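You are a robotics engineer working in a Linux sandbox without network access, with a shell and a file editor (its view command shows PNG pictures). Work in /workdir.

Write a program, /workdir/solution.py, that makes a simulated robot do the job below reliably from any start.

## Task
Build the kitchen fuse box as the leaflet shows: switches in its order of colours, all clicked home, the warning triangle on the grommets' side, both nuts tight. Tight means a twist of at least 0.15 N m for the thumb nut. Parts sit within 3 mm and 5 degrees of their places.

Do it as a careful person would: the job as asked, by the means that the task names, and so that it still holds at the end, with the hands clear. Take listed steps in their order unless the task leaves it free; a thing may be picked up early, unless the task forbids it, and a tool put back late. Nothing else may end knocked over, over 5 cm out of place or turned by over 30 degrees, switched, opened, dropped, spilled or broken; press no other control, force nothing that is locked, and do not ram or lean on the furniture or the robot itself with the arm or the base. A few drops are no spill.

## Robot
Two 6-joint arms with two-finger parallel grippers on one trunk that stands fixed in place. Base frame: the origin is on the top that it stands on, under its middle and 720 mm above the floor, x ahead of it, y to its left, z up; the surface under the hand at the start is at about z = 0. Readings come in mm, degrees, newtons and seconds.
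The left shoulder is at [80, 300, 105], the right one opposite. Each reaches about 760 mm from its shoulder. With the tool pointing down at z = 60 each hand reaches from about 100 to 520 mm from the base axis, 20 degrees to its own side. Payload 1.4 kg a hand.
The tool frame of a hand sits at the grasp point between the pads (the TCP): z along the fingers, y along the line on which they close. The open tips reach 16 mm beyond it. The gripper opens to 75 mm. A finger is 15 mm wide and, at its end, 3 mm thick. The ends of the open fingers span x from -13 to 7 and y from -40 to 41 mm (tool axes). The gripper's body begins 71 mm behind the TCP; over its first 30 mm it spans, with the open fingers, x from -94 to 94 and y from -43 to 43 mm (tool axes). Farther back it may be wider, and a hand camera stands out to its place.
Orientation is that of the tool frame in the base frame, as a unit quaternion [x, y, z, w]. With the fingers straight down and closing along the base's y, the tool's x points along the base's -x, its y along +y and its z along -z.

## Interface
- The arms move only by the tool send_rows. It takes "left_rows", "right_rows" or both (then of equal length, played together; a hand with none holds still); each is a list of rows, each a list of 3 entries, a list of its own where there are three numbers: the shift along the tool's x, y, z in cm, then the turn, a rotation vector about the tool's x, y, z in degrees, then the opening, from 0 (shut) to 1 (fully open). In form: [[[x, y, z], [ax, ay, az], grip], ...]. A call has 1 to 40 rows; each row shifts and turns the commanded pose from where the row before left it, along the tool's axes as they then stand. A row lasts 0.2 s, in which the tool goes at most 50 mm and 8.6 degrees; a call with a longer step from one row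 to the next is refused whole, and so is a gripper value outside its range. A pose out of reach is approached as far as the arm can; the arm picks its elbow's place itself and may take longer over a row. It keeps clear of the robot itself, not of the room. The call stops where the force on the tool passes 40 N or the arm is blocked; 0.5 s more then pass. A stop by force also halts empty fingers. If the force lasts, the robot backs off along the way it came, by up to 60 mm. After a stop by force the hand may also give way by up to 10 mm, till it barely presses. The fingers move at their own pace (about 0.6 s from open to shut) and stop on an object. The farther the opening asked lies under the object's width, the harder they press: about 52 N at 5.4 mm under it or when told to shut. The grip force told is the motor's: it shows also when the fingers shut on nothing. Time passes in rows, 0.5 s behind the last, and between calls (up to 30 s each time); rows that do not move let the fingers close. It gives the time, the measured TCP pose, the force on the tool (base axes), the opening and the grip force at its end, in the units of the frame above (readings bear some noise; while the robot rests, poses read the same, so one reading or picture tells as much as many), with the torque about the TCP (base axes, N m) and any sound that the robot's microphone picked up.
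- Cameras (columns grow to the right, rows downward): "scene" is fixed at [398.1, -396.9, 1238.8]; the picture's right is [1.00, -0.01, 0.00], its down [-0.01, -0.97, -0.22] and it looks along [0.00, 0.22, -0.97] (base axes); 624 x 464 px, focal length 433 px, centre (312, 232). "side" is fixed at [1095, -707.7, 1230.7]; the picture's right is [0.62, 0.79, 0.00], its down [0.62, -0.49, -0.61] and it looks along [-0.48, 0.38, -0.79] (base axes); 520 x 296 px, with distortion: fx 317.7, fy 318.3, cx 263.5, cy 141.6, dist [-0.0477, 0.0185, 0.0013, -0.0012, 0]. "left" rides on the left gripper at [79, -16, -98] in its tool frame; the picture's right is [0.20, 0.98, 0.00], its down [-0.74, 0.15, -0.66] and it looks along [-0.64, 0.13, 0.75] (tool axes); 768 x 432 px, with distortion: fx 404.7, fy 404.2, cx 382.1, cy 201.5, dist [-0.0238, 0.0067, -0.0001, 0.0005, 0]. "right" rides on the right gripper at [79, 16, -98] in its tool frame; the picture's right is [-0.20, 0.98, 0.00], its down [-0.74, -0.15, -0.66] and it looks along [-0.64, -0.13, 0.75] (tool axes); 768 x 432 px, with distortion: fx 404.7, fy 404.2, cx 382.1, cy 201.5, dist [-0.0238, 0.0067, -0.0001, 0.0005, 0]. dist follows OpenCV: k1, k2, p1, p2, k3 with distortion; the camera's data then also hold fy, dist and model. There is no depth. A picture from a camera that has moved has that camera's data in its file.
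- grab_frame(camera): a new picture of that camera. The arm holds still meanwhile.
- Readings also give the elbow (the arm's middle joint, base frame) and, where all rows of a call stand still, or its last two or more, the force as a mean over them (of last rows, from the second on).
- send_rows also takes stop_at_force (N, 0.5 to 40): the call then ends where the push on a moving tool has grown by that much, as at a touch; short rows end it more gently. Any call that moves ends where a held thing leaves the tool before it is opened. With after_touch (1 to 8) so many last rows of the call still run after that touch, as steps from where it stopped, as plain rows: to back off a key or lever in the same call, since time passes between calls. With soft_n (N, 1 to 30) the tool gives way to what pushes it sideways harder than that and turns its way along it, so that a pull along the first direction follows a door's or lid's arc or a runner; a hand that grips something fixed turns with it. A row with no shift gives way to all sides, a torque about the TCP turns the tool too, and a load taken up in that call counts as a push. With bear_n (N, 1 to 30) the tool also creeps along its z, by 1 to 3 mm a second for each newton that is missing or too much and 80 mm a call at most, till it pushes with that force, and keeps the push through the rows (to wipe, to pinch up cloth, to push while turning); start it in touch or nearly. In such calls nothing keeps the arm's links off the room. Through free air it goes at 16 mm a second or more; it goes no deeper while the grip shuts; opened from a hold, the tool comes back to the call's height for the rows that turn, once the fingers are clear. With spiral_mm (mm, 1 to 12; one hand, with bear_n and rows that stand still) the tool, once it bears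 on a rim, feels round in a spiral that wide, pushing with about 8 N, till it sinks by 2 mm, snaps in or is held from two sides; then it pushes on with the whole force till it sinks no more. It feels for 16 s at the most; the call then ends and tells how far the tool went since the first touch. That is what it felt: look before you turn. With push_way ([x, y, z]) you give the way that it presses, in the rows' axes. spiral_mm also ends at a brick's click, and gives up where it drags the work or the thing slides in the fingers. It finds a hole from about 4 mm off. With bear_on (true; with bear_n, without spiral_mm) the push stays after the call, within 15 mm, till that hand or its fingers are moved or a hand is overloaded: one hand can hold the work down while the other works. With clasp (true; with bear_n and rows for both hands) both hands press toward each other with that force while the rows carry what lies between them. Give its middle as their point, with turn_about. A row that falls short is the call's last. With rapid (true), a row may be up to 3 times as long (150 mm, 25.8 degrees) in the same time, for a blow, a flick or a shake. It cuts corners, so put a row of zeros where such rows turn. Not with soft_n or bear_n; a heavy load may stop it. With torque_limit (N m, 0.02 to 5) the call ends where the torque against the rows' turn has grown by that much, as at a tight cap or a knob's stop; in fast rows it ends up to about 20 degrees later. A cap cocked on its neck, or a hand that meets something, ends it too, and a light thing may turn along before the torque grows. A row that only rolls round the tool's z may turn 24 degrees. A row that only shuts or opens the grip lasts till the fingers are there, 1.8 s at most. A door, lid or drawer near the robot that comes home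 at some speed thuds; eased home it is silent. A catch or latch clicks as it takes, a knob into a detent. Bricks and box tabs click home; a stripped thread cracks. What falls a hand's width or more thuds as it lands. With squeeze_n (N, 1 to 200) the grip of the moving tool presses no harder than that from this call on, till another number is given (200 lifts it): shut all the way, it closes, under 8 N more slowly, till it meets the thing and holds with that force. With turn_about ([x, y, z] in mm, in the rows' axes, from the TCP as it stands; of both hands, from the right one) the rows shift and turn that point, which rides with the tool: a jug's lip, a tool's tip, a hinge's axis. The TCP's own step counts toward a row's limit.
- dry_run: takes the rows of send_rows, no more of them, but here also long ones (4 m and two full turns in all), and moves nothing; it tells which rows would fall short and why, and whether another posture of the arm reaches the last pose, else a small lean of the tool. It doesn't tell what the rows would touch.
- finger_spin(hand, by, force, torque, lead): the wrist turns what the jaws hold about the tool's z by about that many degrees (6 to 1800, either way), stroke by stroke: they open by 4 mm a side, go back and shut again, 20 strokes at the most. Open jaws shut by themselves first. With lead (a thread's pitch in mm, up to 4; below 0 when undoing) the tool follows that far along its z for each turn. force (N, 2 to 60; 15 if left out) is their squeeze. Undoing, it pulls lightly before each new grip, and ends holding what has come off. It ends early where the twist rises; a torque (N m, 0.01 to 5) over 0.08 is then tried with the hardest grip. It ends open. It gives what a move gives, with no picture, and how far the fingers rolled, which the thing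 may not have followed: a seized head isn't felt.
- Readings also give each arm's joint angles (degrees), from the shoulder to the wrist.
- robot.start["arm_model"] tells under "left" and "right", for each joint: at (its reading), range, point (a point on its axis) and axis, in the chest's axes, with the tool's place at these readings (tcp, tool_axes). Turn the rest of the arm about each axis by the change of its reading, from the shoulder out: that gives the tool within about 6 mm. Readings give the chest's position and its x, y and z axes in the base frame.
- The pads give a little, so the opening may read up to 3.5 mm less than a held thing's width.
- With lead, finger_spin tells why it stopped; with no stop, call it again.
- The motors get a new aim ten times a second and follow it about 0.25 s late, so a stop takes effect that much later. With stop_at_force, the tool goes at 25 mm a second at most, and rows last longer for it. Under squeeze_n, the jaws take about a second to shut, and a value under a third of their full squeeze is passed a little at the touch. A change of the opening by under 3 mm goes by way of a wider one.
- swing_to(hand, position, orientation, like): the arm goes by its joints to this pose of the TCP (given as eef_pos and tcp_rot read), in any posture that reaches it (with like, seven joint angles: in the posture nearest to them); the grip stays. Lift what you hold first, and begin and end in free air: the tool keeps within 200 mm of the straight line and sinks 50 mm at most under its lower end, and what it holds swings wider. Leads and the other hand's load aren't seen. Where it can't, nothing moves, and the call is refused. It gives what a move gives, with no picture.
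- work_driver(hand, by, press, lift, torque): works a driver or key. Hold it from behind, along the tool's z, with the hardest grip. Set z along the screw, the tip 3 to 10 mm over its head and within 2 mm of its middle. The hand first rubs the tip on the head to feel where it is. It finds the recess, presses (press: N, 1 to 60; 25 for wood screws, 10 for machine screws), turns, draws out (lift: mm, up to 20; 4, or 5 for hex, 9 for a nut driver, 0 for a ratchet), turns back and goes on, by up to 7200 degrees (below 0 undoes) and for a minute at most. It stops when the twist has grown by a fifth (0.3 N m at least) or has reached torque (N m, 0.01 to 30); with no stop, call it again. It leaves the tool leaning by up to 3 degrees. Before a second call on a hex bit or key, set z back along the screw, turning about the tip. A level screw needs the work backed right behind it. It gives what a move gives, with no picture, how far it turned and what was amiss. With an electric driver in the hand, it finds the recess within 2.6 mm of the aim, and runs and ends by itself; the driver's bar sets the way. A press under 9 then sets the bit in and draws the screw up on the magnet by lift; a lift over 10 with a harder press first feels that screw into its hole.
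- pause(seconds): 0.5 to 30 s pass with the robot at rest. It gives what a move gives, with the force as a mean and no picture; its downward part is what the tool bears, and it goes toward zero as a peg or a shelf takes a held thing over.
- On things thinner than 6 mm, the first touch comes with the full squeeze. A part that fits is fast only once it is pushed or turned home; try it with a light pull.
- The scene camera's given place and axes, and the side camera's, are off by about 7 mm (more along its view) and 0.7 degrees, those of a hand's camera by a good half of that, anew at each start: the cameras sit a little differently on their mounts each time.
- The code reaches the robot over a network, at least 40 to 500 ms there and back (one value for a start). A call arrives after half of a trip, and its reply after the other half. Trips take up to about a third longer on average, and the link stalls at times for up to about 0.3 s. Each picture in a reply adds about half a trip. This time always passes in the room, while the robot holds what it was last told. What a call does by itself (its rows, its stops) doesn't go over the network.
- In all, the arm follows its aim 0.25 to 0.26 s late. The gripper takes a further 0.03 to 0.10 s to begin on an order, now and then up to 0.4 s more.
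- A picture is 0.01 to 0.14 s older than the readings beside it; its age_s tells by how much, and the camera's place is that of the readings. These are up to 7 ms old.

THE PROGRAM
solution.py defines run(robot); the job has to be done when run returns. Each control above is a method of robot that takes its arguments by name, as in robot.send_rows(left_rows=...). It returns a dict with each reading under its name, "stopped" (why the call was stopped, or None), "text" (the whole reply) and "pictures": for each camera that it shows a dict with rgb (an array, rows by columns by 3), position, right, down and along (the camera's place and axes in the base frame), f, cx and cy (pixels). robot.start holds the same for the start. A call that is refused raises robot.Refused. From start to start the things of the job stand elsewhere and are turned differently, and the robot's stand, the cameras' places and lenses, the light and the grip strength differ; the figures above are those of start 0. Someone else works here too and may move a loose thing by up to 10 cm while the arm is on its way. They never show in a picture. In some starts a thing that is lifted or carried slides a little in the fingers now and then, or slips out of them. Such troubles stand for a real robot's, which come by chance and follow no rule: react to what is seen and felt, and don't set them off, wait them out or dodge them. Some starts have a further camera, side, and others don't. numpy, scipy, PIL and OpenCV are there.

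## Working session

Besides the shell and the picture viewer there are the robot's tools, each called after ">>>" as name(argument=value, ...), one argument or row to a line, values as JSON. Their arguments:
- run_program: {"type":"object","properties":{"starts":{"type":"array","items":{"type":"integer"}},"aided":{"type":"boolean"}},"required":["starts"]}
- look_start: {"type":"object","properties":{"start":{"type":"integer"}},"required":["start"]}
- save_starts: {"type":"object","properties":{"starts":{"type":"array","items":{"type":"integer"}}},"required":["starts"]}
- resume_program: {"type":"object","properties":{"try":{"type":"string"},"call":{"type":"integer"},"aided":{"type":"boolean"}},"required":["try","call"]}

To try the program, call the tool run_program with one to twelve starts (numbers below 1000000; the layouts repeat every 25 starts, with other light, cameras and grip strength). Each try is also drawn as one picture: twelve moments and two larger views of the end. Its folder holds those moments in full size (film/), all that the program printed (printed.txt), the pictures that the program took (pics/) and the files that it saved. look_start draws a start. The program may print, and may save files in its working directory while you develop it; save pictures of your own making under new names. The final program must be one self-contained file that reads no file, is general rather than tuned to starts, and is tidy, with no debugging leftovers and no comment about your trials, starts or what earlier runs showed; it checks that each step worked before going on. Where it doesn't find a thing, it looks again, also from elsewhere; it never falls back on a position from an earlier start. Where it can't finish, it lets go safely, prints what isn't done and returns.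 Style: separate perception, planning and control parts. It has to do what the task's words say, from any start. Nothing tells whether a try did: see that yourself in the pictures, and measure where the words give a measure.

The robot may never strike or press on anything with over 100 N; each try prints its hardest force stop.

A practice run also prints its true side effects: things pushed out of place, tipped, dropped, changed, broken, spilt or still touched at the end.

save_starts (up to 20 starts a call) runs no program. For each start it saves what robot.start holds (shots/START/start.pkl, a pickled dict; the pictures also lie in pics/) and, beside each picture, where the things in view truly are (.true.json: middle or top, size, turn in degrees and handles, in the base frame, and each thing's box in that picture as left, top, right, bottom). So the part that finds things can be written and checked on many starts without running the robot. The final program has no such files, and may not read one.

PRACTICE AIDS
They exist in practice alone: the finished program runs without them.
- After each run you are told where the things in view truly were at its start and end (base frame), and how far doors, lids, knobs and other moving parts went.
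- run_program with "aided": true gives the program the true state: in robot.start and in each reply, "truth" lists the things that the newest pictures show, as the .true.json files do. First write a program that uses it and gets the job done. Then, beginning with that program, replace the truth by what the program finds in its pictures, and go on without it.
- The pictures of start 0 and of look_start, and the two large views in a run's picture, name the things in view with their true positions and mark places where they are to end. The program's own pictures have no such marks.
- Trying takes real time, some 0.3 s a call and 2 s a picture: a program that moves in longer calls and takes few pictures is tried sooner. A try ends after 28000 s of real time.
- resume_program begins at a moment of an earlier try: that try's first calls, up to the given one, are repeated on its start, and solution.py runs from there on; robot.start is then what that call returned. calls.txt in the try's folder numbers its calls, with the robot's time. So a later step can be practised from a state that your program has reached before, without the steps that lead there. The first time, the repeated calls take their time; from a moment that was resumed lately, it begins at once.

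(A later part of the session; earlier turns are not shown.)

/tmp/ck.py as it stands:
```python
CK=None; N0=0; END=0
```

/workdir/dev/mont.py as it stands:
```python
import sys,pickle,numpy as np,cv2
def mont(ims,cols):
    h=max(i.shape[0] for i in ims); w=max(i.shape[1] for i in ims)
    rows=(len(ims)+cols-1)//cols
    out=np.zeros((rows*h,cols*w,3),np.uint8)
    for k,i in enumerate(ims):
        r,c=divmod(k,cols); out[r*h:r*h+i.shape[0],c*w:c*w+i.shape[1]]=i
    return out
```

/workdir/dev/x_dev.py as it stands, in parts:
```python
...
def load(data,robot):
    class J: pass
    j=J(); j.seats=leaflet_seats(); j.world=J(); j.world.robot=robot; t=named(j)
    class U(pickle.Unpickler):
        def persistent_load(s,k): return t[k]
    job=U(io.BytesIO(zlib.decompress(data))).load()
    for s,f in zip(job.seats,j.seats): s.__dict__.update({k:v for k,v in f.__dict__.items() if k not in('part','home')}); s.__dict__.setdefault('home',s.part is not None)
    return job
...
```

>>> run_program(
  starts=[0,1,2,3],
  aided=true,
)

```text
start 0: the program ran to its end; ended at 430 s after 152 calls; force stops 0; side effects: none; picture: runs/027_start0/film.png
truly, at the start (base frame, mm): busbar comb middle [97.0, 127.0, 5.0], turned -54.0 degrees; cable grommet middle [178.0, -248.0, 10.0], turned 167.0 degrees; cable grommet middle [187.0, -358.0, 10.0], turned -32.0 degrees; fuse box cover middle [623.0, -469.0, 34.0], turned -174.0 degrees; red main switch middle [589.0, 159.0, 41.0], turned 19.0 degrees; surge protector base middle [449.0, 232.0, 29.0], turned 143.0 degrees; black leakage switch middle [173.0, 314.0, 41.0], turned 157.0 degrees; purple hob breaker middle [355.0, 99.0, 41.0], turned -87.0 degrees; blue oven breaker middle [298.0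, -12.0, 41.0], turned -87.0 degrees; yellow socket breaker middle [361.0, 213.0, 41.0], turned -119.0 degrees; orange fridge breaker middle [349.0, 48.0, 41.0], turned -86.0 degrees; green light breaker middle [397.0, 149.0, 41.0], turned -86.0 degrees; surge cartridge middle [237.0, 179.0, 12.0], turned 174.0 degrees; blue neutral bar middle [305.0, -387.0, 12.0], turned -61.0 degrees; green earth bar middle [526.0, 287.0, 12.0], turned -115.0 degrees; clear window middle [388.0, -568.0, 9.0], turned -18.0 degrees
truly, at the end (base frame, mm): busbar comb middle [97.0, 127.0, 5.0], turned -54.0 degrees; cable grommet middle [178.0, -248.0, 10.0], turned 167.0 degrees; cable grommet middle [187.0, -358.0, 10.0], turned -32.0 degrees; fuse box cover middle [623.0, -469.0, 34.0], turned -174.0 degrees; red main switch middle [589.0, 159.0, 41.0], turned 19.0 degrees; surge protector base middle [449.0, 232.0, 29.0], turned 143.0 degrees; black leakage switch middle [173.0, 314.0, 41.0], turned 157.0 degrees; purple hob breaker middle [355.0, 99.0, 41.0], turned -87.0 degrees; blue oven breaker middle [298.0, -12.0, 41.0], turned -87.0 degrees; yellow socket breaker middle [361.0, 213.0, 41.0], turned -119.0 degrees; orange fridge breaker middle [349.0, 48.0, 41.0], turned -86.0 degrees; green light breaker middle [397.0, 149.0, 41.0], turned -86.0 degrees; surge cartridge middle [237.0, 179.0, 12.0], turned 174.0 degrees; blue neutral bar middle [305.0, -387.0, 12.0], turned -61.0 degrees; green earth bar middle [526.0, 287.0, 12.0], turned -115.0 degrees; clear window middle [388.0, -568.0, 9.0], turned -18.0 degrees
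05
    [124 t=362] target [ 679. -354.   15.]
    [127 t=370] target [ 675. -767.   15.]
    [130 t=376] ADD blue neutral bar [ 303. -385.   11.] [0. 0. 1.] 1.28 est-true [-2.   1.5 -0.8] yaw 0.1 tilt 0
    [130 t=376] target [ 677. -770.   15.]
    [133 t=383] target [ 417. -769.   15.]
    [136 t=388] target [ 359. -763.   15.]
    [139 t=395] target [ -48. -432.   15.]
    [143 t=407] target [  78. -128.   15.]
    [146 t=415] target [ 298. -372.   15.]
    [149 t=421] fit blue neutral bar edges 0.15 of 269, colours 0.40 [ 0.06  0.43 -0.18  0.04 -0.05  0.01] BAD est-true [-4.7 -1.4 -0.9] yaw -0.6 tilt 0
    [149 t=421] fit thumb nut edges 0.16 of 90, colours 0.23 [ 0.22  0.32 -0.79  0.15 -0.03  0.4 ] BAD 
    [149 t=421] fit thumb nut edges 0.24 of 90, colours 0.25 [ 1.24  3.5  -0.01  0.   -0.02  2.26] BAD 
    [149 t=421] target [ 668. -356.   15.]
  [152 t=429] surveyed, missing ['busbar comb', 'comb holder'] wall 386 robot 235
  PART blue breaker [290. -14.  40.] 1.62 True est-true [-7.6 -2.2 -1. ] yaw -0.3 tilt 0
  PART purple breaker [347.  96.  40.] 1.53 True est-true [-8.3 -3.4 -1.2] yaw 0.4 tilt 0
  PART green breaker [390. 140.  40.] 1.57 True est-true [-7.  -9.1 -1.1] yaw -0.3 tilt 0
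  PART red main switch [580. 157.  40.] 1.53 True est-true [-8.6 -2.3 -1.3] yaw 0.3 tilt 0
  PART orange breaker [341.  45.  40.] 1.48 True est-true [-7.7 -3.1 -1. ] yaw 0.1 tilt 0
  PART fuse box cover [ 615. -471.   33.] 1.59 True est-true [-7.6 -2.3 -0.5] yaw 0.1 tilt 0
  PART clear window [ 381. -573.    7.] 1.84 True est-true [-6.9 -4.9 -1.6] yaw -0.3 tilt 0
  PART thumb nut [ 170. -444.    9.] 1.46 True 
  PART cable grommet [ 180. -362.   10.] 1.61 True est-true [-7.1 -4.2 -0. ] yaw 0.4 tilt 0
  PART cable grommet [ 171. -253.   11.] 1.71 True est-true [-7.3 -4.7  0.6] yaw 0.0 tilt 0
  PART surge cartridge [228. 172.  12.] 1.91 True est-true [-8.9 -7.1 -0.4] yaw -0.3 tilt 0
  PART black leakage switch [164. 311.  40.] 1.74 True est-true [-8.8 -3.2 -1. ] yaw -0.2 tilt 0
  PART yellow breaker [353. 209.  40.] 1.51 True est-true [-7.9 -3.9 -1.2] yaw -0.2 tilt 0
  PART green earth bar [518. 284.  11.] 1.13 True est-true [-7.9 -3.3 -0.8] yaw 0.2 tilt 0
  PART surge protector base [441. 228.  29.] 1.56 True est-true [-7.5 -4.2 -0.4] yaw -0.3 tilt 0
  PART thumb nut [ 179. -528.    9.] 1.58 True 
  PART blue neutral bar [ 298. -392.   11.] 1.28 True est-true [-6.7 -5.3 -0.9] yaw -0.1 tilt 0
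  stands [array([ 462., -132.])] fences 32
[152 t=429] wall 386 robot 235

start 1: the program ran to its end; ended at 459 s after 158 calls; force stops 0; side effects: none; picture: runs/027_start1/film.png
truly, at the start (base frame, mm): busbar comb middle [100.0, -134.0, 5.0], turned 6.0 degrees; cable grommet middle [153.0, -327.0, 10.0], turned -18.0 degrees; cable grommet middle [197.0, -128.0, 10.0], turned -157.0 degrees; fuse box cover middle [559.0, -464.0, 34.0], turned -2.0 degrees; red main switch middle [487.0, 305.0, 41.0], turned 15.0 degrees; surge protector base middle [401.0, 292.0, 29.0], turned 40.0 degrees; black leakage switch middle [305.0, 312.0, 41.0], turned -133.0 degrees; purple hob breaker middle [398.0, 97.0, 41.0], turned -96.0 degrees; blue oven breaker middle [371.0, -3.0, 41.0], turned -68.0 degrees; yellow socket breaker middle [416.0, 219.0, 41.0], turned -89.0 degrees; orange fridge breaker middle [362.0, 49.0, 41.0], turned -93.0 degrees; green light breaker middle [393.0, 156.0, 41.0], turned -80.0 degrees; surge cartridge middle [187.0, 234.0, 12.0], turned 140.0 degrees; blue neutral bar middle [224.0, -10.0, 12.0], turned -75.0 degrees; green earth bar middle [289.0, 217.0, 12.0], turned -129.0 degrees; clear window middle [302.0, -444.0, 9.0], turned -71.0 degrees
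truly, at the end (base frame, mm): busbar comb middle [100.0, -134.0, 5.0], turned 6.0 degrees; cable grommet middle [153.0, -327.0, 10.0], turned -18.0 degrees; cable grommet middle [197.0, -128.0, 10.0], turned -157.0 degrees; fuse box cover middle [559.0, -464.0, 34.0], turned -2.0 degrees; red main switch middle [487.0, 305.0, 41.0], turned 15.0 degrees; surge protector base middle [401.0, 292.0, 29.0], turned 40.0 degrees; black leakage switch middle [305.0, 312.0, 41.0], turned -133.0 degrees; purple hob breaker middle [398.0, 97.0, 41.0], turned -96.0 degrees; blue oven breaker middle [371.0, -3.0, 41.0], turned -68.0 degrees; yellow socket breaker middle [416.0, 219.0, 41.0], turned -89.0 degrees; orange fridge breaker middle [362.0, 49.0, 41.0], turned -93.0 degrees; green light breaker middle [393.0, 156.0, 41.0], turned -80.0 degrees; surge cartridge middle [187.0, 234.0, 12.0], turned 140.0 degrees; blue neutral bar middle [224.0, -10.0, 12.0], turned -75.0 degrees; green earth bar middle [289.0, 217.0, 12.0], turned -129.0 degrees; clear window middle [302.0, -444.0, 9.0], turned -71.0 degrees
le breaker edges 0.22 of 194, colours 0.67 [-0.36  1.24 -0.06  0.11 -0.02 -0.2 ] BAD est-true [-3.4  2.  -1.1] yaw 0.2 tilt 0
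    [126 t=365] target [125. 456.  15.]
    [131 t=382] target [241. 465.  15.]
    [134 t=387] target [642. 400.  15.]
    [137 t=395] target [670. 236.  15.]
    [140 t=400] target [-39. -88.  15.]
    [143] send_rows {} None None ["right hand out of reach, approached as far as the arm can: row 40 (row 40: the arm would meet the robot's body; short by 6.0 mm and 2.0 degrees)", "right joints allow a turn about the tool's z of: [10.0, 0.0]"]
    [145 t=420] target [ -22. -389.   15.]
    [148 t=427] target [  17. -508.   15.]
    [152 t=441] target [ 286. -756.   15.]
    [155 t=451] fit thumb nut edges 0.21 of 39, colours 0.84 [-0.17  0.22  0.23  0.01  0.07  0.26] BAD 
    [155 t=451] target [ 682. -496.   15.]
  [158 t=459] surveyed, missing ['green earth bar', 'comb holder'] wall 407 robot 255
  PART green breaker [390. 159.  40.] 1.56 True est-true [-3.3  2.6 -1.3] yaw 0.3 tilt 0
  PART purple breaker [395. 100.  40.] 1.53 True est-true [-3.4  3.1 -1.3] yaw 0.4 tilt 0
  PART blue breaker [368.  -0.  40.] 1.49 True est-true [-3.3  2.7 -1. ] yaw -0.3 tilt 0
  PART orange breaker [359.  52.  40.] 1.52 True est-true [-3.3  2.6 -0.9] yaw 0.1 tilt 0
  PART blue neutral bar [221.  -8.  11.] 1.16 True est-true [-2.9  2.1 -0.9] yaw 0.7 tilt 0
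  PART black leakage switch [302. 314.  40.] 1.67 True est-true [-3.4  2.3 -1.2] yaw 0.3 tilt 0
  PART cable grommet [ 194. -126.   10.] 1.62 True est-true [-3.2  2.   0.1] yaw -0.2 tilt 0
  PART yellow breaker [412. 222.  40.] 1.51 True est-true [-3.9  2.7 -1.3] yaw 0.5 tilt 0
  PART surge protector base [398. 295.  29.] 1.56 True est-true [-3.5  3.1 -0.4] yaw 0.1 tilt 0
  PART thumb nut [ 123. -447.    9.] 1.67 True 
  PART cable grommet [ 150. -324.   10.] 1.71 True est-true [-3.4  2.6  0.2] yaw -0.4 tilt 0
  PART clear window [ 298. -439.    8.] 1.96 True est-true [-3.6  4.5 -0.8] yaw 0.2 tilt 0
  PART fuse box cover [ 556. -460.   33.] 1.63 True est-true [-3.2  3.9 -0.6] yaw 0.4 tilt 0
  PART thumb nut [ 311. -580.    8.] 1.68 True 
  PART busbar comb [  97. -131.    5.] 1.40 True est-true [-3.1  2.8 -0.2] yaw 0.6 tilt 90
  PART red main switch [483. 308.  40.] 1.57 True est-true [-3.6  2.7 -1.3] yaw -0.2 tilt 0
  PART surge cartridge [183. 237.  12.] 1.86 True est-true [-4.5  2.7 -0. ] yaw -0.0 tilt 0
  stands [array([463., -96.]), array([308., 577.])] fences 17
[158 t=459] wall 408 robot 255

start 2: the program ran to its end; ended at 469 s after 158 calls; force stops 0; side effects: none; picture: runs/027_start2/film.png
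truly, at the start (base frame, mm): busbar comb middle [138.0, 115.0, 5.0], turned -64.0 degrees; cable grommet middle [201.0, -469.0, 10.0], turned -74.0 degrees; cable grommet middle [194.0, -260.0, 10.0], turned -14.0 degrees; fuse box cover middle [551.0, -513.0, 34.0], turned -59.0 degrees; red main switch middle [439.0, 301.0, 41.0], turned -28.0 degrees; surge protector base middle [544.0, 182.0, 29.0], turned -9.0 degrees; black leakage switch middle [157.0, 224.0, 41.0], turned -56.0 degrees; purple hob breaker middle [251.0, 13.0, 41.0], turned -89.0 degrees; blue oven breaker middle [298.0, -39.0, 41.0], turned -92.0 degrees; yellow socket breaker middle [260.0, 182.0, 41.0], turned -79.0 degrees; orange fridge breaker middle [411.0, 22.0, 41.0], turned -85.0 degrees; green light breaker middle [386.0, 134.0, 41.0], turned -114.0 degrees; surge cartridge middle [335.0, 344.0, 12.0], turned -91.0 degrees; blue neutral bar middle [285.0, 250.0, 12.0], turned 84.0 degrees; green earth bar middle [155.0, -186.0, 12.0], turned 170.0 degrees; clear window middle [329.0, -467.0, 9.0], turned -85.0 degrees
truly, at the end (base frame, mm): busbar comb middle [138.0, 115.0, 5.0], turned -64.0 degrees; cable grommet middle [201.0, -469.0, 10.0], turned -74.0 degrees; cable grommet middle [194.0, -260.0, 10.0], turned -14.0 degrees; fuse box cover middle [551.0, -513.0, 34.0], turned -59.0 degrees; red main switch middle [439.0, 301.0, 41.0], turned -28.0 degrees; surge protector base middle [544.0, 182.0, 29.0], turned -9.0 degrees; black leakage switch middle [157.0, 224.0, 41.0], turned -56.0 degrees; purple hob breaker middle [251.0, 13.0, 41.0], turned -89.0 degrees; blue oven breaker middle [298.0, -39.0, 41.0], turned -92.0 degrees; yellow socket breaker middle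 [260.0, 182.0, 41.0], turned -79.0 degrees; orange fridge breaker middle [411.0, 22.0, 41.0], turned -85.0 degrees; green light breaker middle [386.0, 134.0, 41.0], turned -114.0 degrees; surge cartridge middle [335.0, 344.0, 12.0], turned -91.0 degrees; blue neutral bar middle [285.0, 250.0, 12.0], turned 84.0 degrees; green earth bar middle [155.0, -186.0, 12.0], turned 170.0 degrees; clear window middle [329.0, -467.0, 9.0], turned -85.0 degrees
-true [-0.4  0.  -0.8] yaw -0.4 tilt 0
    [110 t=317] FORGET blue neutral bar [285. 250.  11.] 1.06
    [110 t=317] target [259. 451.  15.]
    [113 t=324] target [124. 458.  15.]
    [116 t=329] target [ 89. 464.  15.]
    [119 t=337] target [700. 120.  15.]
    [122 t=345] target [ 685. -612.   15.]
    [127 t=358] target [ 617. -761.   15.]
    [130 t=366] target [   9. -492.   15.]
    [133 t=372] target [ -18. -650.   15.]
    [136 t=378] target [-14. -78.  15.]
    [140 t=413] target [-35. 101.  15.]
    [146 t=440] target [-24.  99.  15.]
    [149 t=446] target [581. 444.  15.]
    [152 t=456] target [541. 440.  15.]
    [155 t=463] target [674. 169.  15.]
    [158 t=468] ADD blue neutral bar [284. 250.  11.] [0. 0. 1.] 1.13 est-true [-0.9 -0.5 -0.8] yaw -0.8 tilt 0
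  [158 t=468] surveyed, missing ['comb holder'] wall 415 robot 249
  PART green breaker [386. 133.  40.] 1.64 True est-true [-0.5 -1.2 -1.1] yaw -0.2 tilt 0
  PART purple breaker [250.  13.  40.] 1.60 True est-true [-0.8 -0.2 -0.9] yaw -0.7 tilt 0
  PART orange breaker [410.  21.  40.] 1.58 True est-true [-1.  -1.2 -1.1] yaw -0.5 tilt 0
  PART cable grommet [ 192. -259.   10.] 1.65 True est-true [-2.   1.   0.2] yaw -0.3 tilt 0
  PART surge protector base [544. 181.  29.] 1.65 True est-true [ 0.1 -1.1 -0.4] yaw -0.4 tilt 0
  PART surge cartridge [336. 344.  12.] 1.85 True est-true [ 1.  -0.3 -0.1] yaw -0.2 tilt 0
  PART red main switch [439. 300.  40.] 1.55 True est-true [ 0.4 -1.4 -1.3] yaw -0.4 tilt 0
  PART black leakage switch [157. 226.  40.] 1.65 True est-true [ 0.2  1.6 -1.3] yaw -0.7 tilt 0
  PART busbar comb [138. 116.   5.] 1.24 True est-true [-0.1  1.4 -0.4] yaw -0.6 tilt 90
  PART yellow breaker [259. 182.  40.] 1.66 True est-true [-0.5 -0.1 -1. ] yaw -0.3 tilt 0
  PART fuse box cover [ 544. -512.   34.] 1.69 True est-true [-6.8  1.  -0.3] yaw -0.3 tilt 0
  PART thumb nut [ 298. -340.    9.] 1.24 True 
  PART cable grommet [ 192. -259.   10.] 1.69 False est-true [-2.   0.9  0.3] yaw 0.2 tilt 0
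  PART thumb nut [ 299. -338.    9.] 1.69 True 
  PART clear window [ 327. -467.    7.] 1.94 True est-true [-2.1  0.2 -1.8] yaw 0.1 tilt 0
  PART blue breaker [297. -39.  40.] 1.49 True est-true [-1.3 -0.5 -1. ] yaw 0.1 tilt 0
  PART green earth bar [ 153. -186.   11.] 1.35 True est-true [-1.9  0.5 -0.8] yaw -0.4 tilt 0
  PART blue neutral bar [284. 250.  11.] 1.13 False est-true [-0.7 -0.4 -0.9] yaw -1.3 tilt 0
  stands [array([ 484., -121.])] fences 34
[158 t=468] wall 415 robot 249

start 3: the program ran to its end; ended at 458 s after 147 calls; force stops 0; side effects: none; picture: runs/027_start3/film.png
truly, at the start (base frame, mm): busbar comb middle [74.0, 550.0, 5.0], turned -123.0 degrees; cable grommet middle [108.0, 46.0, 10.0], turned 159.0 degrees; cable grommet middle [145.0, 181.0, 10.0], turned 84.0 degrees; fuse box cover middle [589.0, -121.0, 34.0], turned 133.0 degrees; red main switch middle [470.0, 641.0, 41.0], turned 31.0 degrees; surge protector base middle [186.0, 388.0, 29.0], turned 96.0 degrees; black leakage switch middle [559.0, 661.0, 41.0], turned 157.0 degrees; purple hob breaker middle [359.0, 504.0, 41.0], turned -103.0 degrees; blue oven breaker middle [370.0, 411.0, 41.0], turned -89.0 degrees; yellow socket breaker middle [339.0, 601.0, 41.0], turned -122.0 degrees; orange fridge breaker middle [408.0, 456.0, 41.0], turned -89.0 degrees; green light breaker middle [477.0, 556.0, 41.0], turned -104.0 degrees; surge cartridge middle [434.0, 359.0, 12.0], turned 19.0 degrees; blue neutral bar middle [360.0, 695.0, 12.0], turned -173.0 degrees; green earth bar middle [158.0, 301.0, 12.0], turned -166.0 degrees; clear window middle [360.0, -214.0, 9.0], turned -124.0 degrees
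truly, at the end (base frame, mm): busbar comb middle [74.0, 550.0, 5.0], turned -123.0 degrees; cable grommet middle [108.0, 46.0, 10.0], turned 159.0 degrees; cable grommet middle [145.0, 181.0, 10.0], turned 84.0 degrees; fuse box cover middle [589.0, -121.0, 34.0], turned 133.0 degrees; red main switch middle [470.0, 641.0, 41.0], turned 31.0 degrees; surge protector base middle [186.0, 388.0, 29.0], turned 96.0 degrees; black leakage switch middle [559.0, 661.0, 41.0], turned 157.0 degrees; purple hob breaker middle [359.0, 504.0, 41.0], turned -103.0 degrees; blue oven breaker middle [370.0, 411.0, 41.0], turned -89.0 degrees; yellow socket breaker middle [339.0, 601.0, 41.0], turned -122.0 degrees; orange fridge breaker middle [408.0, 456.0, 41.0], turned -89.0 degrees; green light breaker middle [477.0, 556.0, 41.0], turned -104.0 degrees; surge cartridge middle [434.0, 359.0, 12.0], turned 19.0 degrees; blue neutral bar middle [360.0, 695.0, 12.0], turned -173.0 degrees; green earth bar middle [158.0, 301.0, 12.0], turned -166.0 degrees; clear window middle [360.0, -214.0, 9.0], turned -124.0 degrees
] yaw -0.3 tilt 0
    [132 t=405] fit blue neutral bar edges 0.31 of 267, colours 0.58 [ 1.48  1.16  0.01  0.01 -0.02  1.17] BAD est-true [ 1.6 -7.4 -0.9] yaw -0.3 tilt 0
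    [132 t=405] FORGET blue neutral bar [362. 688.  11.] 1.05
    [132 t=405] target [677. 592.  15.]
    [135 t=413] target [671. 560.  15.]
    [138 t=424] fit green earth bar edges 0.27 of 147, colours 0.53 [-0.17 -0.08  0.23  0.02  0.01 -0.11] BAD est-true [ 4.  -7.4 -0.5] yaw 0.6 tilt 0
    [138 t=424] target [140. 169.  15.]
    [141 t=435] ADD cable grommet [149. 173.  10.] [0. 0. 1.] 1.61 est-true [ 4.1 -8.3  0.2] yaw 0.2 tilt 0
    [141 t=435] target [146. 178.  15.]
    [144 t=445] ADD cable grommet [150. 167.  16.] [-1.  0.  0.] 1.48 est-true [  4.7 -14.4   5.9] yaw -2.8 tilt 0
    [144 t=445] target [131. 172.  15.]
    [147 t=458] fit box edges 0.81 of 19, colours 0.98 [ 0.47  0.73  0.36  0.09 -0.08  0.  ] BAD 
  [147 t=458] surveyed, missing ['blue neutral bar', 'thumb nut', 'comb holder'] wall 414 robot 248
  PART fuse box cover [ 592. -130.   34.] 1.75 True est-true [ 3.3 -9.1 -0.3] yaw 0.1 tilt 0
  PART clear window [ 363. -223.    7.] 1.90 True est-true [ 3.1 -9.2 -2. ] yaw -0.0 tilt 0
  PART purple breaker [362. 496.  40.] 1.66 True est-true [ 3.1 -8.1 -0.8] yaw 0.5 tilt 0
  PART surge cartridge [437. 351.  12.] 1.59 True est-true [ 3.5 -8.   0.4] yaw 0.4 tilt 0
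  PART yellow breaker [342. 594.  40.] 1.65 True est-true [ 2.5 -7.4 -0.9] yaw 0.2 tilt 0
  PART blue breaker [373. 403.  40.] 1.61 True est-true [ 3.1 -7.7 -0.6] yaw -0.5 tilt 0
  PART green breaker [480. 549.  40.] 1.69 True est-true [ 3.3 -7.2 -1.1] yaw -0.2 tilt 0
  PART orange breaker [411. 448.  40.] 1.57 True est-true [ 3.3 -8.2 -0.9] yaw -0.3 tilt 0
  PART green earth bar [162. 293.  11.] 1.29 True est-true [ 3.9 -7.5 -0.6] yaw 0.6 tilt 0
  PART busbar comb [ 77. 543.   5.] 1.54 True est-true [ 3.2 -7.1  0.4] yaw 0.2 tilt 90
  PART thumb nut [ 44. 886.   9.] 1.19 True 
  PART red main switch [474. 634.  40.] 1.68 True est-true [ 3.6 -7.  -1.2] yaw -0.4 tilt 0
  PART black leakage switch [562. 654.  40.] 1.65 True est-true [ 3.4 -6.7 -1.3] yaw -0.3 tilt 0
  PART surge protector base [466. 810.   8.] 1.15 True est-true [279.6 422.  -20.6] yaw -88.8 tilt 0
  PART cable grommet [149. 173.  10.] 1.62 True est-true [ 4.2 -7.9  0.2] yaw -0.5 tilt 0
  PART cable grommet [150. 167.  16.] 1.48 True est-true [  4.7 -14.    6.1] yaw 85.0 tilt 0
  stands [array([475., 271.])] fences 38
[147 t=458] wall 414 robot 248
```

```bash
cd /workdir; cat src/20_models.py; sed -n 1,229p src/10_geometry.py | grep -n "^def \|^class \|    def " 
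```

```text
# ======================================================================================================
# Models of the parts and of the hand
#
# A part's origin is the middle of its underside. In the box's frame x runs along the rail, from the
# main switch to the last breaker, and y points from the grommets to the bars.
# ======================================================================================================

WOOD = (190, 155, 120)
DARK_WOOD = (135, 108, 84)
WHITE = (250, 240, 236)
GREY = (190, 186, 191)
STEEL = (105, 102, 104)
SLATE = (88, 86, 94)
BLACK = (48, 46, 47)
PITCH_BLACK = (12, 11, 11)
GLASS = (143, 127, 110)
BRASS = (160, 118, 50)
COPPER = (135, 66, 33)
TEAL = (55, 155, 162)
RED = (215, 48, 42)
ORANGE = (262, 132, 50)
YELLOW = (262, 200, 55)
GREEN = (85, 165, 88)
DEEP_GREEN = (45, 105, 45)
BLUE = (60, 103, 205)
DEEP_BLUE = (28, 60, 145)
PURPLE = (126, 73, 180)
PALETTE = (WOOD, BRASS, COPPER, WHITE, GREY, SLATE, BLACK, TEAL, RED, ORANGE, YELLOW, GREEN, DEEP_GREEN, BLUE, DEEP_BLUE, PURPLE)

FLOOR = 15.0
RAIL = 18.6
WALL_TOP = 36.0
POCKETS = ((-25.0, 64.0), (55.0, 64.0))
NOTCHES = ((-55.0, -83.5), (0.0, -83.5))
STUDS = ((-85.0, 64.0), (85.0, -64.0))
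STUD_TOP = 99.0
SHOULDER = 48.0
NOSE_TOP = 72.5
SOCKET_Y = -35.1
COVER_TOP = 51.0
COLLAR_TOP = 67.5
NUT_HEIGHT = 18.0


def decal(xs, ys, height, colour):
    return block(xs, ys, (height, height + 0.1), colour)


def base_shape():
    span = (FLOOR, WALL_TOP)
    solids = [block(both(113), both(94.5), (0, 12), DARK_WOOD), block(both(105), both(85), (12, FLOOR), GREY),
              block(both(105), (82, 85), span, GREY), block(both(90.5), both(11.8), (FLOOR, FLOOR + 1), STEEL)]
    cuts = [-105] + [x + side for x, _ in NOTCHES for side in both(12.6)] + [105]
    solids += [block(cuts[i:i + 2], (-85, -82), span, GREY) for i in (0, 2, 4)]
    for side in (-1, 1):
        stop = [(side * x, z) for x, z in ((90.5, FLOOR), (98.3, FLOOR), (98.3, 45), (92.2, 45), (90.5, 40))]
        solids += [block((side * 102, side * 105), both(85), span, GREY), prism('y', stop, *both(21), BLACK),
                   block(both(90.5), (side * 11.8, side * 18), (FLOOR, 22.2), STEEL)]
    for centre in STUDS:
        solids += [cylinder(centre, 6.1, (FLOOR, 85), GREY), cylinder(centre, 2.6, (85, STUD_TOP), BRASS, sides=8)]
    for (x, y), colour in zip(POCKETS, (DEEP_BLUE, DEEP_GREEN)):
        solids.append(decal((x - 30.7, x + 30.7), (y - 7.8, y + 7.8), FLOOR, colour))
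        for side in (-1, 1):
            solids += [block((x - 32.7, x + 32.7), (y + side * 7.8, y + side * 9.8), (FLOOR, 21), GREY),
                       block((x + side * 30.7, x + side * 32.7), (y - 7.8, y + 7.8), (FLOOR, 21), GREY)]
    return Shape(solids, 4)


def module_body(poles):
    xs = both(9 * poles - 0.3)
    solids = [block(xs, both(41), (6, SHOULDER), WHITE), block(xs, (-41, -18), (0, 6), WHITE), block(xs, (18, 41), (0, 6), WHITE)]
    for x in 18 * (np.arange(poles) - (poles - 1) / 2):
        solids += [cylinder((x, y), 3.6, (SHOULDER, SHOULDER + 0.1), SLATE, sides=8) for y in (-27.6, 32.1)]
        solids.append(decal((x - 4.5, x + 4.5), (SOCKET_Y - 2.6, SOCKET_Y + 2.6), SHOULDER, STEEL))
    return solids


def switch_shape(colour, poles=1):
    half = 9 * poles - 0.3
    return Shape(module_body(poles) + [
        block(both(half), both(22.5), (SHOULDER, NOSE_TOP), WHITE),
        decal(both(half - 0.5), (15.5, 21.4), NOSE_TOP, colour),
        decal(both(half - 1.8), (-18.7, -1), NOSE_TOP, BLACK),
        block(both(half - 1.8), (-17, -8.5), (NOSE_TOP, 79.5), colour)])


def surge_base_shape():
    solids = module_body(1)
    for side in (-1, 1):
        clip = [(side * y, z) for y, z in ((19.5, SHOULDER), (22.7, SHOULDER), (22.7, 57), (21, 57), (19.5, 53.5))]
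        solids += [prism('x', clip, *both(8.7), WHITE), decal(both(3), (side * 9, side * 11), SHOULDER, COPPER)]
    return Shape(solids)


def cartridge_shape():
    return Shape([block(both(8.5), both(19), (0, 24), TEAL), decal(both(4.1), both(5.1), 24, WHITE)], 2)


def bar_shape(colour):
    screws = [cylinder((9 * (i - 2.5), 0), 2.8, (22.2, 22.3), GREY, sides=8) for i in range(6)]
    return Shape([block(both(30), both(7), (0, 16), colour), block(both(27), both(3.9), (16, 22.2), BRASS)] + screws, 2)


def grommet_shape():
    cheeks = [block(both(15.9), (side * 2.05, side * 6.45), (0, 20.3), BLACK) for side in (-1, 1)]
    return Shape(cheeks + [block(both(11.8), both(2.05), (0, 20.3), BLACK)], 2)


def comb_shape():
    tooth = np.array([(-3, 8.8), (3, 8.8), (3, 1.8), (1.1, 0), (-1.1, 0), (-3, 1.8)])
    teeth = [prism('y', tooth + (18 * (i - 2.5), 0), *both(0.7), COPPER) for i in range(6)]
    return Shape([block(both(52.7), both(4.6), (8.8, 13.5), SLATE), block(both(9.8), both(4.8), (13.5, 25.6), SLATE)] + teeth, 2)


def cover_shape():
    top, inner = (COVER_TOP - 2, COVER_TOP), (90.2, 23.8)
    solids = [prism('z', [(-58, -78), (-25.5, -78), (-41.8, -49)], COVER_TOP, COVER_TOP + 0.1, YELLOW)]
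    solids += [cylinder(centre, 4, (COVER_TOP, COVER_TOP + 0.1), STEEL) for centre in STUDS]
    for side in (-1, 1):
        solids += [block(both(104.8), (side * inner[1], side * 85), top, WHITE),
                   block((side * inner[0], side * 104.8), both(inner[1]), top, WHITE),
                   block(both(104.8), (side * 82.5, side * 85), (0, top[0]), WHITE),
                   block((side * 102.3, side * 104.8), both(85), (0, top[0]), WHITE),
                   block(both(93.6), (side * inner[1], side * 27.2), (COVER_TOP, COLLAR_TOP), WHITE),
                   block((side * inner[0], side * 93.6), both(inner[1]), (COVER_TOP, COLLAR_TOP), WHITE)]
    return Shape(solids, 4)


def nut_shape():
    return Shape([cylinder((0, 0), 12, (6.8, NUT_HEIGHT), BLACK, sides=20), cylinder((0, 0), 8, (0, 6.8), BLACK),
                  cylinder((0, 0), 3.1, (NUT_HEIGHT, NUT_HEIGHT + 0.1), PITCH_BLACK)], 2)


def window_shape():
    return Shape([block(both(94.6), both(27.1), (4.5, 6.7), GLASS), block(both(19.2), both(5.1), (6.7, 17.5), GREY)])


def holder_shape():
    cheeks = [block(both(59), (side * 2, side * 14), (0, 12), WOOD) for side in (-1, 1)]
    return Shape(cheeks + [block((side * 52, side * 59), both(2), (0, 12), WOOD) for side in (-1, 1)] + [decal(both(52), both(2), 11.9, PITCH_BLACK)])


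def stand_shape(slope=33.5, width=420, length=324):
    """A leaflet on its sloping stand; the origin is the middle of its lower edge and it rises along y."""
    depth, height = length * np.cos(np.radians(slope)), length * np.sin(np.radians(slope))
    return Shape([prism('x', [(0, 0), (depth, height - 4), (depth - 2, height), (-2, 4)], *both(width / 2), WHITE),
                  prism('x', [(6, 0), (depth, 0), (depth, height - 8)], *both(width / 2 - 12), WHITE, sharp=False)], 8)


def along(start, end):
    """A pose at one point whose z points to another."""
    way = unit(end - start)
    across = unit(np.cross(way, [0.3, 0.9, 0.1]))
    return frame([across, np.cross(way, across), way], start)


def rod(start, end, radius):
    """A round bar between two points, as a thing."""
    return Thing(Shape([cylinder((0, 0), radius, (0, np.linalg.norm(end - start)), SLATE, sides=8)]), along(start, end))


# A finger's sections in the tool's frame: z, its back and front edge's x, and its inner and outer face's distance from the pad.
FINGER = np.array([(-66.9, -81.2, 6.3, 3, 26), (-48.7, -62.6, 6.4, 3.1, 22.7), (-7.6, -24.8, 6.6, 0.3, 5.7),
                   (4.8, -13.9, 6.6, -0.2, 4.2), (14.8, -4.5, 6.7, -0.2, 2.1)])
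TIP = 15.7
PAD = np.array([0.0, 0.0, 11.5])
FINGERTIP = np.array([1.0, 0.0, TIP])
FULL_OPENING = 75.3


@functools.lru_cache(maxsize=200)
def hand_shape(opening):
    """Fingers and gripper body in the tool's frame, the pads this far apart."""
    solids = [block((-94, 9), both(opening / 2 + 36), (-100, -64), BLACK, sharp=False)]
    for side in (-1, 1):
        rings = [[(x, side * (opening / 2 + y), z) for x, y in rectangle((back, front), (inner, outer))]
                 for z, back, front, inner, outer in FINGER]
        solids += [Solid(b, a, BLACK, sharp=b[0][2] > -40) for a, b in zip(rings, rings[1:])]
    return Shape(solids)


@functools.lru_cache(maxsize=200)
def hand_hull(opening, pitch=3.0):
    """Balls (x, y, z, radius) that cover the hand and its camera, with more room to spare away from the tips."""
    balls = [(88, y, -108, 27) for y in both(17)] + [(45, 0, -120, 25), (-44, 0, -125, 42), (-44, 0, -195, 65)]
    balls += [(x, y, -80, 19) for x in np.linspace(-80, -4, 5) for y in np.linspace(-34, 34, 4)]
    z = TIP
    while z > FINGER[0, 0] - 5:
        back, front, inner, outer = (np.interp(z, FINGER[:, 0], column) for column in FINGER.T[1:])
        step = pitch + (16 - z) / 10
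        spare = np.clip((4 - z) * 0.07, 0, 4)
        balls += [(x, side * (opening / 2 + y), z, spare) for side in (-1, 1) for y in (max(inner, spare), outer)
                  for x in np.linspace(back, front, int((front - back) / step) + 2)]
        z -= step
    return np.array(balls)

7:def turn(axis, degrees):
13:def shift(x=0.0, y=0.0, z=0.0):
19:def planar(x, y, yaw, z=0.0):
23:def yaw_of(pose):
27:def unit(vector):
32:def inverse(pose):
39:def apply(pose, points):
45:def from_twist(twist):
52:def to_twist(pose):
56:def gap(a, b):
62:def about(point, pose):
67:def adjoint(pose):
75:def frame(axes, origin):
87:class Solid:
90:    def __init__(self, low, high, colour, smooth=False, sharp=True):
114:def prism(axis, outline, start, end, colour, **style):
121:def rectangle(us, vs):
125:def block(xs, ys, zs, colour, **style):
129:def cylinder(centre, radius, span, colour, axis='z', sides=12):
135:def both(half):
139:class Shape:
142:    def __init__(self, solids, pitch=3.0):
157:    def edges(self):
171:    def skin(self):
185:    def _planes(self):
193:    def distance(self, points):
198:    def cast(self, origin, rays):
220:class Thing:
223:    def __init__(self, shape, pose):
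227:    def middle(self):
```

```bash
cd /workdir; cat dev/ck.py dev/env.py dev/show.py; grep -E "ADD|FORGET|target|survey|calib" runs/027_start0/printed.txt | cut -c1-110 | awk '{$1=$1};1' | tr '\n' ';' | sed 's/est-true[^;]*//g; s/\[0. 0. 1.\]//g' | cut -c1-3500
```

```text
exec(open('/workdir/dev/env.py').read())
exec(open('/workdir/dev/x_dev.py').read())
import types
def loadck(f):
    class U(pickle.Unpickler): pass
    return load(open(f,'rb').read(),None)
import sys,pickle,json,time,glob,os
sys.path.insert(0,'/workdir/dev')
for _f in sorted(glob.glob('/workdir/src/[0-9]*.py')): exec(compile(open(_f).read(),_f,'exec'))
from mont import mont
np.set_printoptions(precision=2,suppress=True,linewidth=200)
_s=open('/workdir/dev/core.py').read(); exec(_s[_s.index('def toview'):])
def start(s): return pickle.load(open(f'/workdir/shots/{s}/start.pkl','rb'))
def truth(s): return json.load(open(f'/workdir/shots/{s}/pics/000_scene.true.json'))['things']
import sys,glob,cv2,os
sys.path.insert(0,os.path.dirname(__file__))
from mont import mont
# show.py out cols scale files...
out,cols,sc=sys.argv[1],int(sys.argv[2]),float(sys.argv[3])
ims=[]
for f in sys.argv[4:]:
    im=cv2.imread(f)
    if 'left' in f or 'right' in f: im=im[::-1,::-1].copy()
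    im=cv2.resize(im,None,fx=sc,fy=sc,interpolation=cv2.INTER_CUBIC if sc>1 else cv2.INTER_AREA)
    cv2.putText(im,os.path.basename(f)[:-4],(5,18),0,0.6,(0,255,255),2); ims.append(im)
cv2.imwrite(out,mont(ims,cols))
[17 t=38] calibrated [-0.4 0.19 -2.26 0.76 -1.23 -3.42] [ 325.77 -184.84 2.68] -89.7;[30 t=72] calibrated [ 0.09 0.97 -3.01 -0.98 -0.43 2.48] [ 326.52 -182.96 2.67] -89.6;[33 t=79] survey 36 ['blue neutral bar', 'green earth bar', 'cable grommet', 'red main switch', 'surge prote;[34 t=79] target [316. 72. 15.];[37 t=86] ADD blue breaker [294. -11. 40.]  1.62 ;[37 t=86] ADD purple breaker [349. 101. 40.]  1.53 ;[37 t=86] ADD green breaker [391. 151. 40.]  1.47 ;[37 t=86] ADD red main switch [583. 163. 40.]  1.45 ;[37 t=86] ADD orange breaker [344. 49. 40.]  1.37 ;[37 t=86] ADD surge protector base [442. 234. 28.]  1.39 ;[37 t=86] target [360. 103. 15.];[40 t=104] target [ 625. -434. 15.];[43 t=120] ADD fuse box cover [ 621. -467. 34.]  1.49 ;[43 t=120] ADD blue neutral bar [ 301. -388. 11.]  1.24 ;[43 t=120] target [ 587. -476. 15.];[46 t=126] target [ 582. -491. 15.];[49 t=134] ADD clear window [ 387. -573. 6.]  1.79 ;[49 t=134] target [ 337. -563. 15.];[52 t=145] ADD thumb nut [ 174. -444. 9.]  1.61;[52 t=145] ADD cable grommet [ 184. -359. 10.]  1.52 ;[52 t=145] target [ 109. -551. 15.];[55 t=154] ADD cable grommet [ 174. -254. 10.]  1.63 ;[55 t=154] ADD thumb nut [ 180. -255. 9.]  1.20;[55 t=154] target [ 156. -253. 15.];[58 t=167] FORGET thumb nut [ 180. -255. 9.] 1.00;[58 t=167] target [ -21. -317. 15.];[61 t=177] target [159. 321. 15.];[66 t=195] ADD surge cartridge [231. 172. 12.]  1.61 ;[66 t=195] ADD black leakage switch [166. 309. 40.]  1.67 ;[66 t=195] ADD busbar comb [166. 406. 16.]  1.19 ;[66 t=195] ADD comb holder [170. 406. 6.]  1.19;[66 t=195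] target [175. 317. 15.];[70 t=211] FORGET comb holder [170. 406. 6.] 0.99;[70 t=211] target [417. 405. 15.];[73 t=218] target [571. 376. 15.];[76 t=223] target [221. 155. 15.];[79 t=231] FORGET surge protector base [443. 228. 28.] 1.46;[79 t=231] FORGET busbar comb [170. 405. 16.] 0.99;[79 t=231] target [ 91. 115. 15.];[82 t=240] target [ 27. -472. 15.];[87 t=254] target [ 110. -734. 15.];[90 t=261] target [ -17. -762. 15.];[93 t=267] target [ -30. -192. 15.];[96 t=277] target [654. 147. 15.];[99 t=286] target [517. 303. 15.];[104 t=301] ADD yellow breaker [357. 203. 40.]  1.34 ;[104 t=301] target [360. 218. 15.];[107 t=310] ADD green earth bar [522. 285. 11.]  1.13 ;[107 t=310] ADD surge protector base [444. 228. 28.]  1.53 ;[107 t=310] target [513. 284. 15.];[110 t=324] target [476. 455. 15.];[113 t=332] target [ 96. 463. 15.];[116 t=339] target [-14. 442. 15.];[119 t=345] target [ 673. -356. 15.];[124 t=362] ADD thumb nut [ 187. -528. 9.]  1.32;[124 t=362] FORGET blue neutral bar [ 304. -392. 12.] 1.05;[124 t=362] target [ 679. -354. 15.];[127 t=370] target [ 675. -767. 15.];[130 t=376] ADD blue neutral bar [ 303. -385. 11.]  1.28 ;[130 t=376] target [ 677. -770. 15.];[133 t=383] target [ 417. -769. 15.];[136 t=388] target [ 359. -763. 15.];[139 t=395] target [ -48. -432. 15.];[143 t=407] target [ 78. -128. 15.];[146 t=415] target [ 298. -372. 15.];[149 t=421] target [ 668. -356. 15.];[152 t=429] surveyed, missing ['busbar comb', 'comb holder'] wall 386 robot 235;
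```

```bash
cd /workdir; sed -n '/def toview/,$p' dev/core.py; python3 - <<'E'
import pickle
log=pickle.load(open('/workdir/runs/027_start0/log.pkl','rb'))
for t in log[0][2]['truth'][:16]: print({k:v for k,v in t.items() if k!='box'})
E
```

```text
def toview(f):
    c=f['true']
    return View(dict(position=c.c,right=c.R[0],down=c.R[1],along=c.R[2],f=c.K[0,0],fy=c.K[1,1],cx=c.K[0,2],cy=c.K[1,2],dist=c.d,rgb=f['rgb']))
def overlay(view,thing,others,n=400,pad=10,flip=True,o=None):
    o=o or Outline(view,thing,others,3)
    if not len(o): return np.zeros((n,n,3),np.uint8)
    lo,hi=o.pixels.min(0)-pad,o.pixels.max(0)+pad; s=n/(hi-lo).max(); c=(lo+hi)/2
    s=-s if flip else s
    M=np.array([[s,0,n/2-s*c[0]],[0,s,n/2-s*c[1]]])
    im=np.clip(cv2.warpAffine(view.rgb,M,(n,n),flags=cv2.INTER_CUBIC),0,255).astype(np.uint8)[:,:,::-1].copy()
    w,t=o.match(np.zeros(len(o)),1.2)
    for q,nn,tt,ww in zip((o.pixels-c)*s+n/2,o.normals,t/o.weight,o.weight):
        d=np.array([nn[1],-nn[0]])*1.5
        cv2.line(im,tuple(((q-d)*16).astype(int)),tuple(((q+d)*16).astype(int)),(0,255,0) if tt>0.4 else (255,0,255),1,cv2.LINE_AA,4)
    return im
{'name': 'busbar comb', 'centre': [97.0, 127.0, 5.0], 'size': [106.0, 10.0, 26.0], 'yaw': -54.0, 'tilt': 90, 'foot_top_z': [0.0, 10.0]}
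{'name': 'cable grommet', 'centre': [178.0, -248.0, 10.0], 'size': [32.0, 13.0, 20.0], 'yaw': 167.0, 'tilt': 0, 'foot_top_z': [0.0, 21.0]}
{'name': 'cable grommet', 'centre': [187.0, -358.0, 10.0], 'size': [32.0, 13.0, 20.0], 'yaw': -32.0, 'tilt': 0, 'foot_top_z': [0.0, 21.0]}
{'name': 'fuse box cover', 'centre': [623.0, -469.0, 34.0], 'size': [210.0, 170.0, 68.0], 'yaw': -174.0, 'tilt': 0, 'foot_top_z': [0.0, 69.0]}
{'name': 'red main switch', 'centre': [589.0, 159.0, 41.0], 'size': [36.0, 82.0, 81.0], 'yaw': 19.0, 'tilt': 0, 'foot_top_z': [0.0, 81.0]}
{'name': 'surge protector base', 'centre': [449.0, 232.0, 29.0], 'size': [18.0, 82.0, 58.0], 'yaw': 143.0, 'tilt': 0, 'foot_top_z': [0.0, 58.0]}
{'name': 'black leakage switch', 'centre': [173.0, 314.0, 41.0], 'size': [36.0, 82.0, 81.0], 'yaw': 157.0, 'tilt': 0, 'foot_top_z': [0.0, 81.0]}
{'name': 'purple hob breaker', 'centre': [355.0, 99.0, 41.0], 'size': [18.0, 82.0, 81.0], 'yaw': -87.0, 'tilt': 0, 'foot_top_z': [0.0, 81.0]}
{'name': 'blue oven breaker', 'centre': [298.0, -12.0, 41.0], 'size': [18.0, 82.0, 81.0], 'yaw': -87.0, 'tilt': 0, 'foot_top_z': [0.0, 81.0]}
{'name': 'yellow socket breaker', 'centre': [361.0, 213.0, 41.0], 'size': [18.0, 82.0, 81.0], 'yaw': -119.0, 'tilt': 0, 'foot_top_z': [0.0, 81.0]}
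{'name': 'orange fridge breaker', 'centre': [349.0, 48.0, 41.0], 'size': [18.0, 82.0, 81.0], 'yaw': -86.0, 'tilt': 0, 'foot_top_z': [0.0, 81.0]}
{'name': 'green light breaker', 'centre': [397.0, 149.0, 41.0], 'size': [18.0, 82.0, 81.0], 'yaw': -86.0, 'tilt': 0, 'foot_top_z': [0.0, 81.0]}
{'name': 'surge cartridge', 'centre': [237.0, 179.0, 12.0], 'size': [17.0, 38.0, 24.0], 'yaw': 174.0, 'tilt': 0, 'foot_top_z': [0.0, 25.0]}
{'name': 'blue neutral bar', 'centre': [305.0, -387.0, 12.0], 'size': [60.0, 14.0, 23.0], 'yaw': -61.0, 'tilt': 0, 'foot_top_z': [0.0, 23.0]}
{'name': 'green earth bar', 'centre': [526.0, 287.0, 12.0], 'size': [60.0, 14.0, 23.0], 'yaw': -115.0, 'tilt': 0, 'foot_top_z': [0.0, 23.0]}
{'name': 'clear window', 'centre': [388.0, -568.0, 9.0], 'size': [189.0, 54.0, 18.0], 'yaw': -18.0, 'tilt': 0, 'foot_top_z': [0.0, 18.0]}
```

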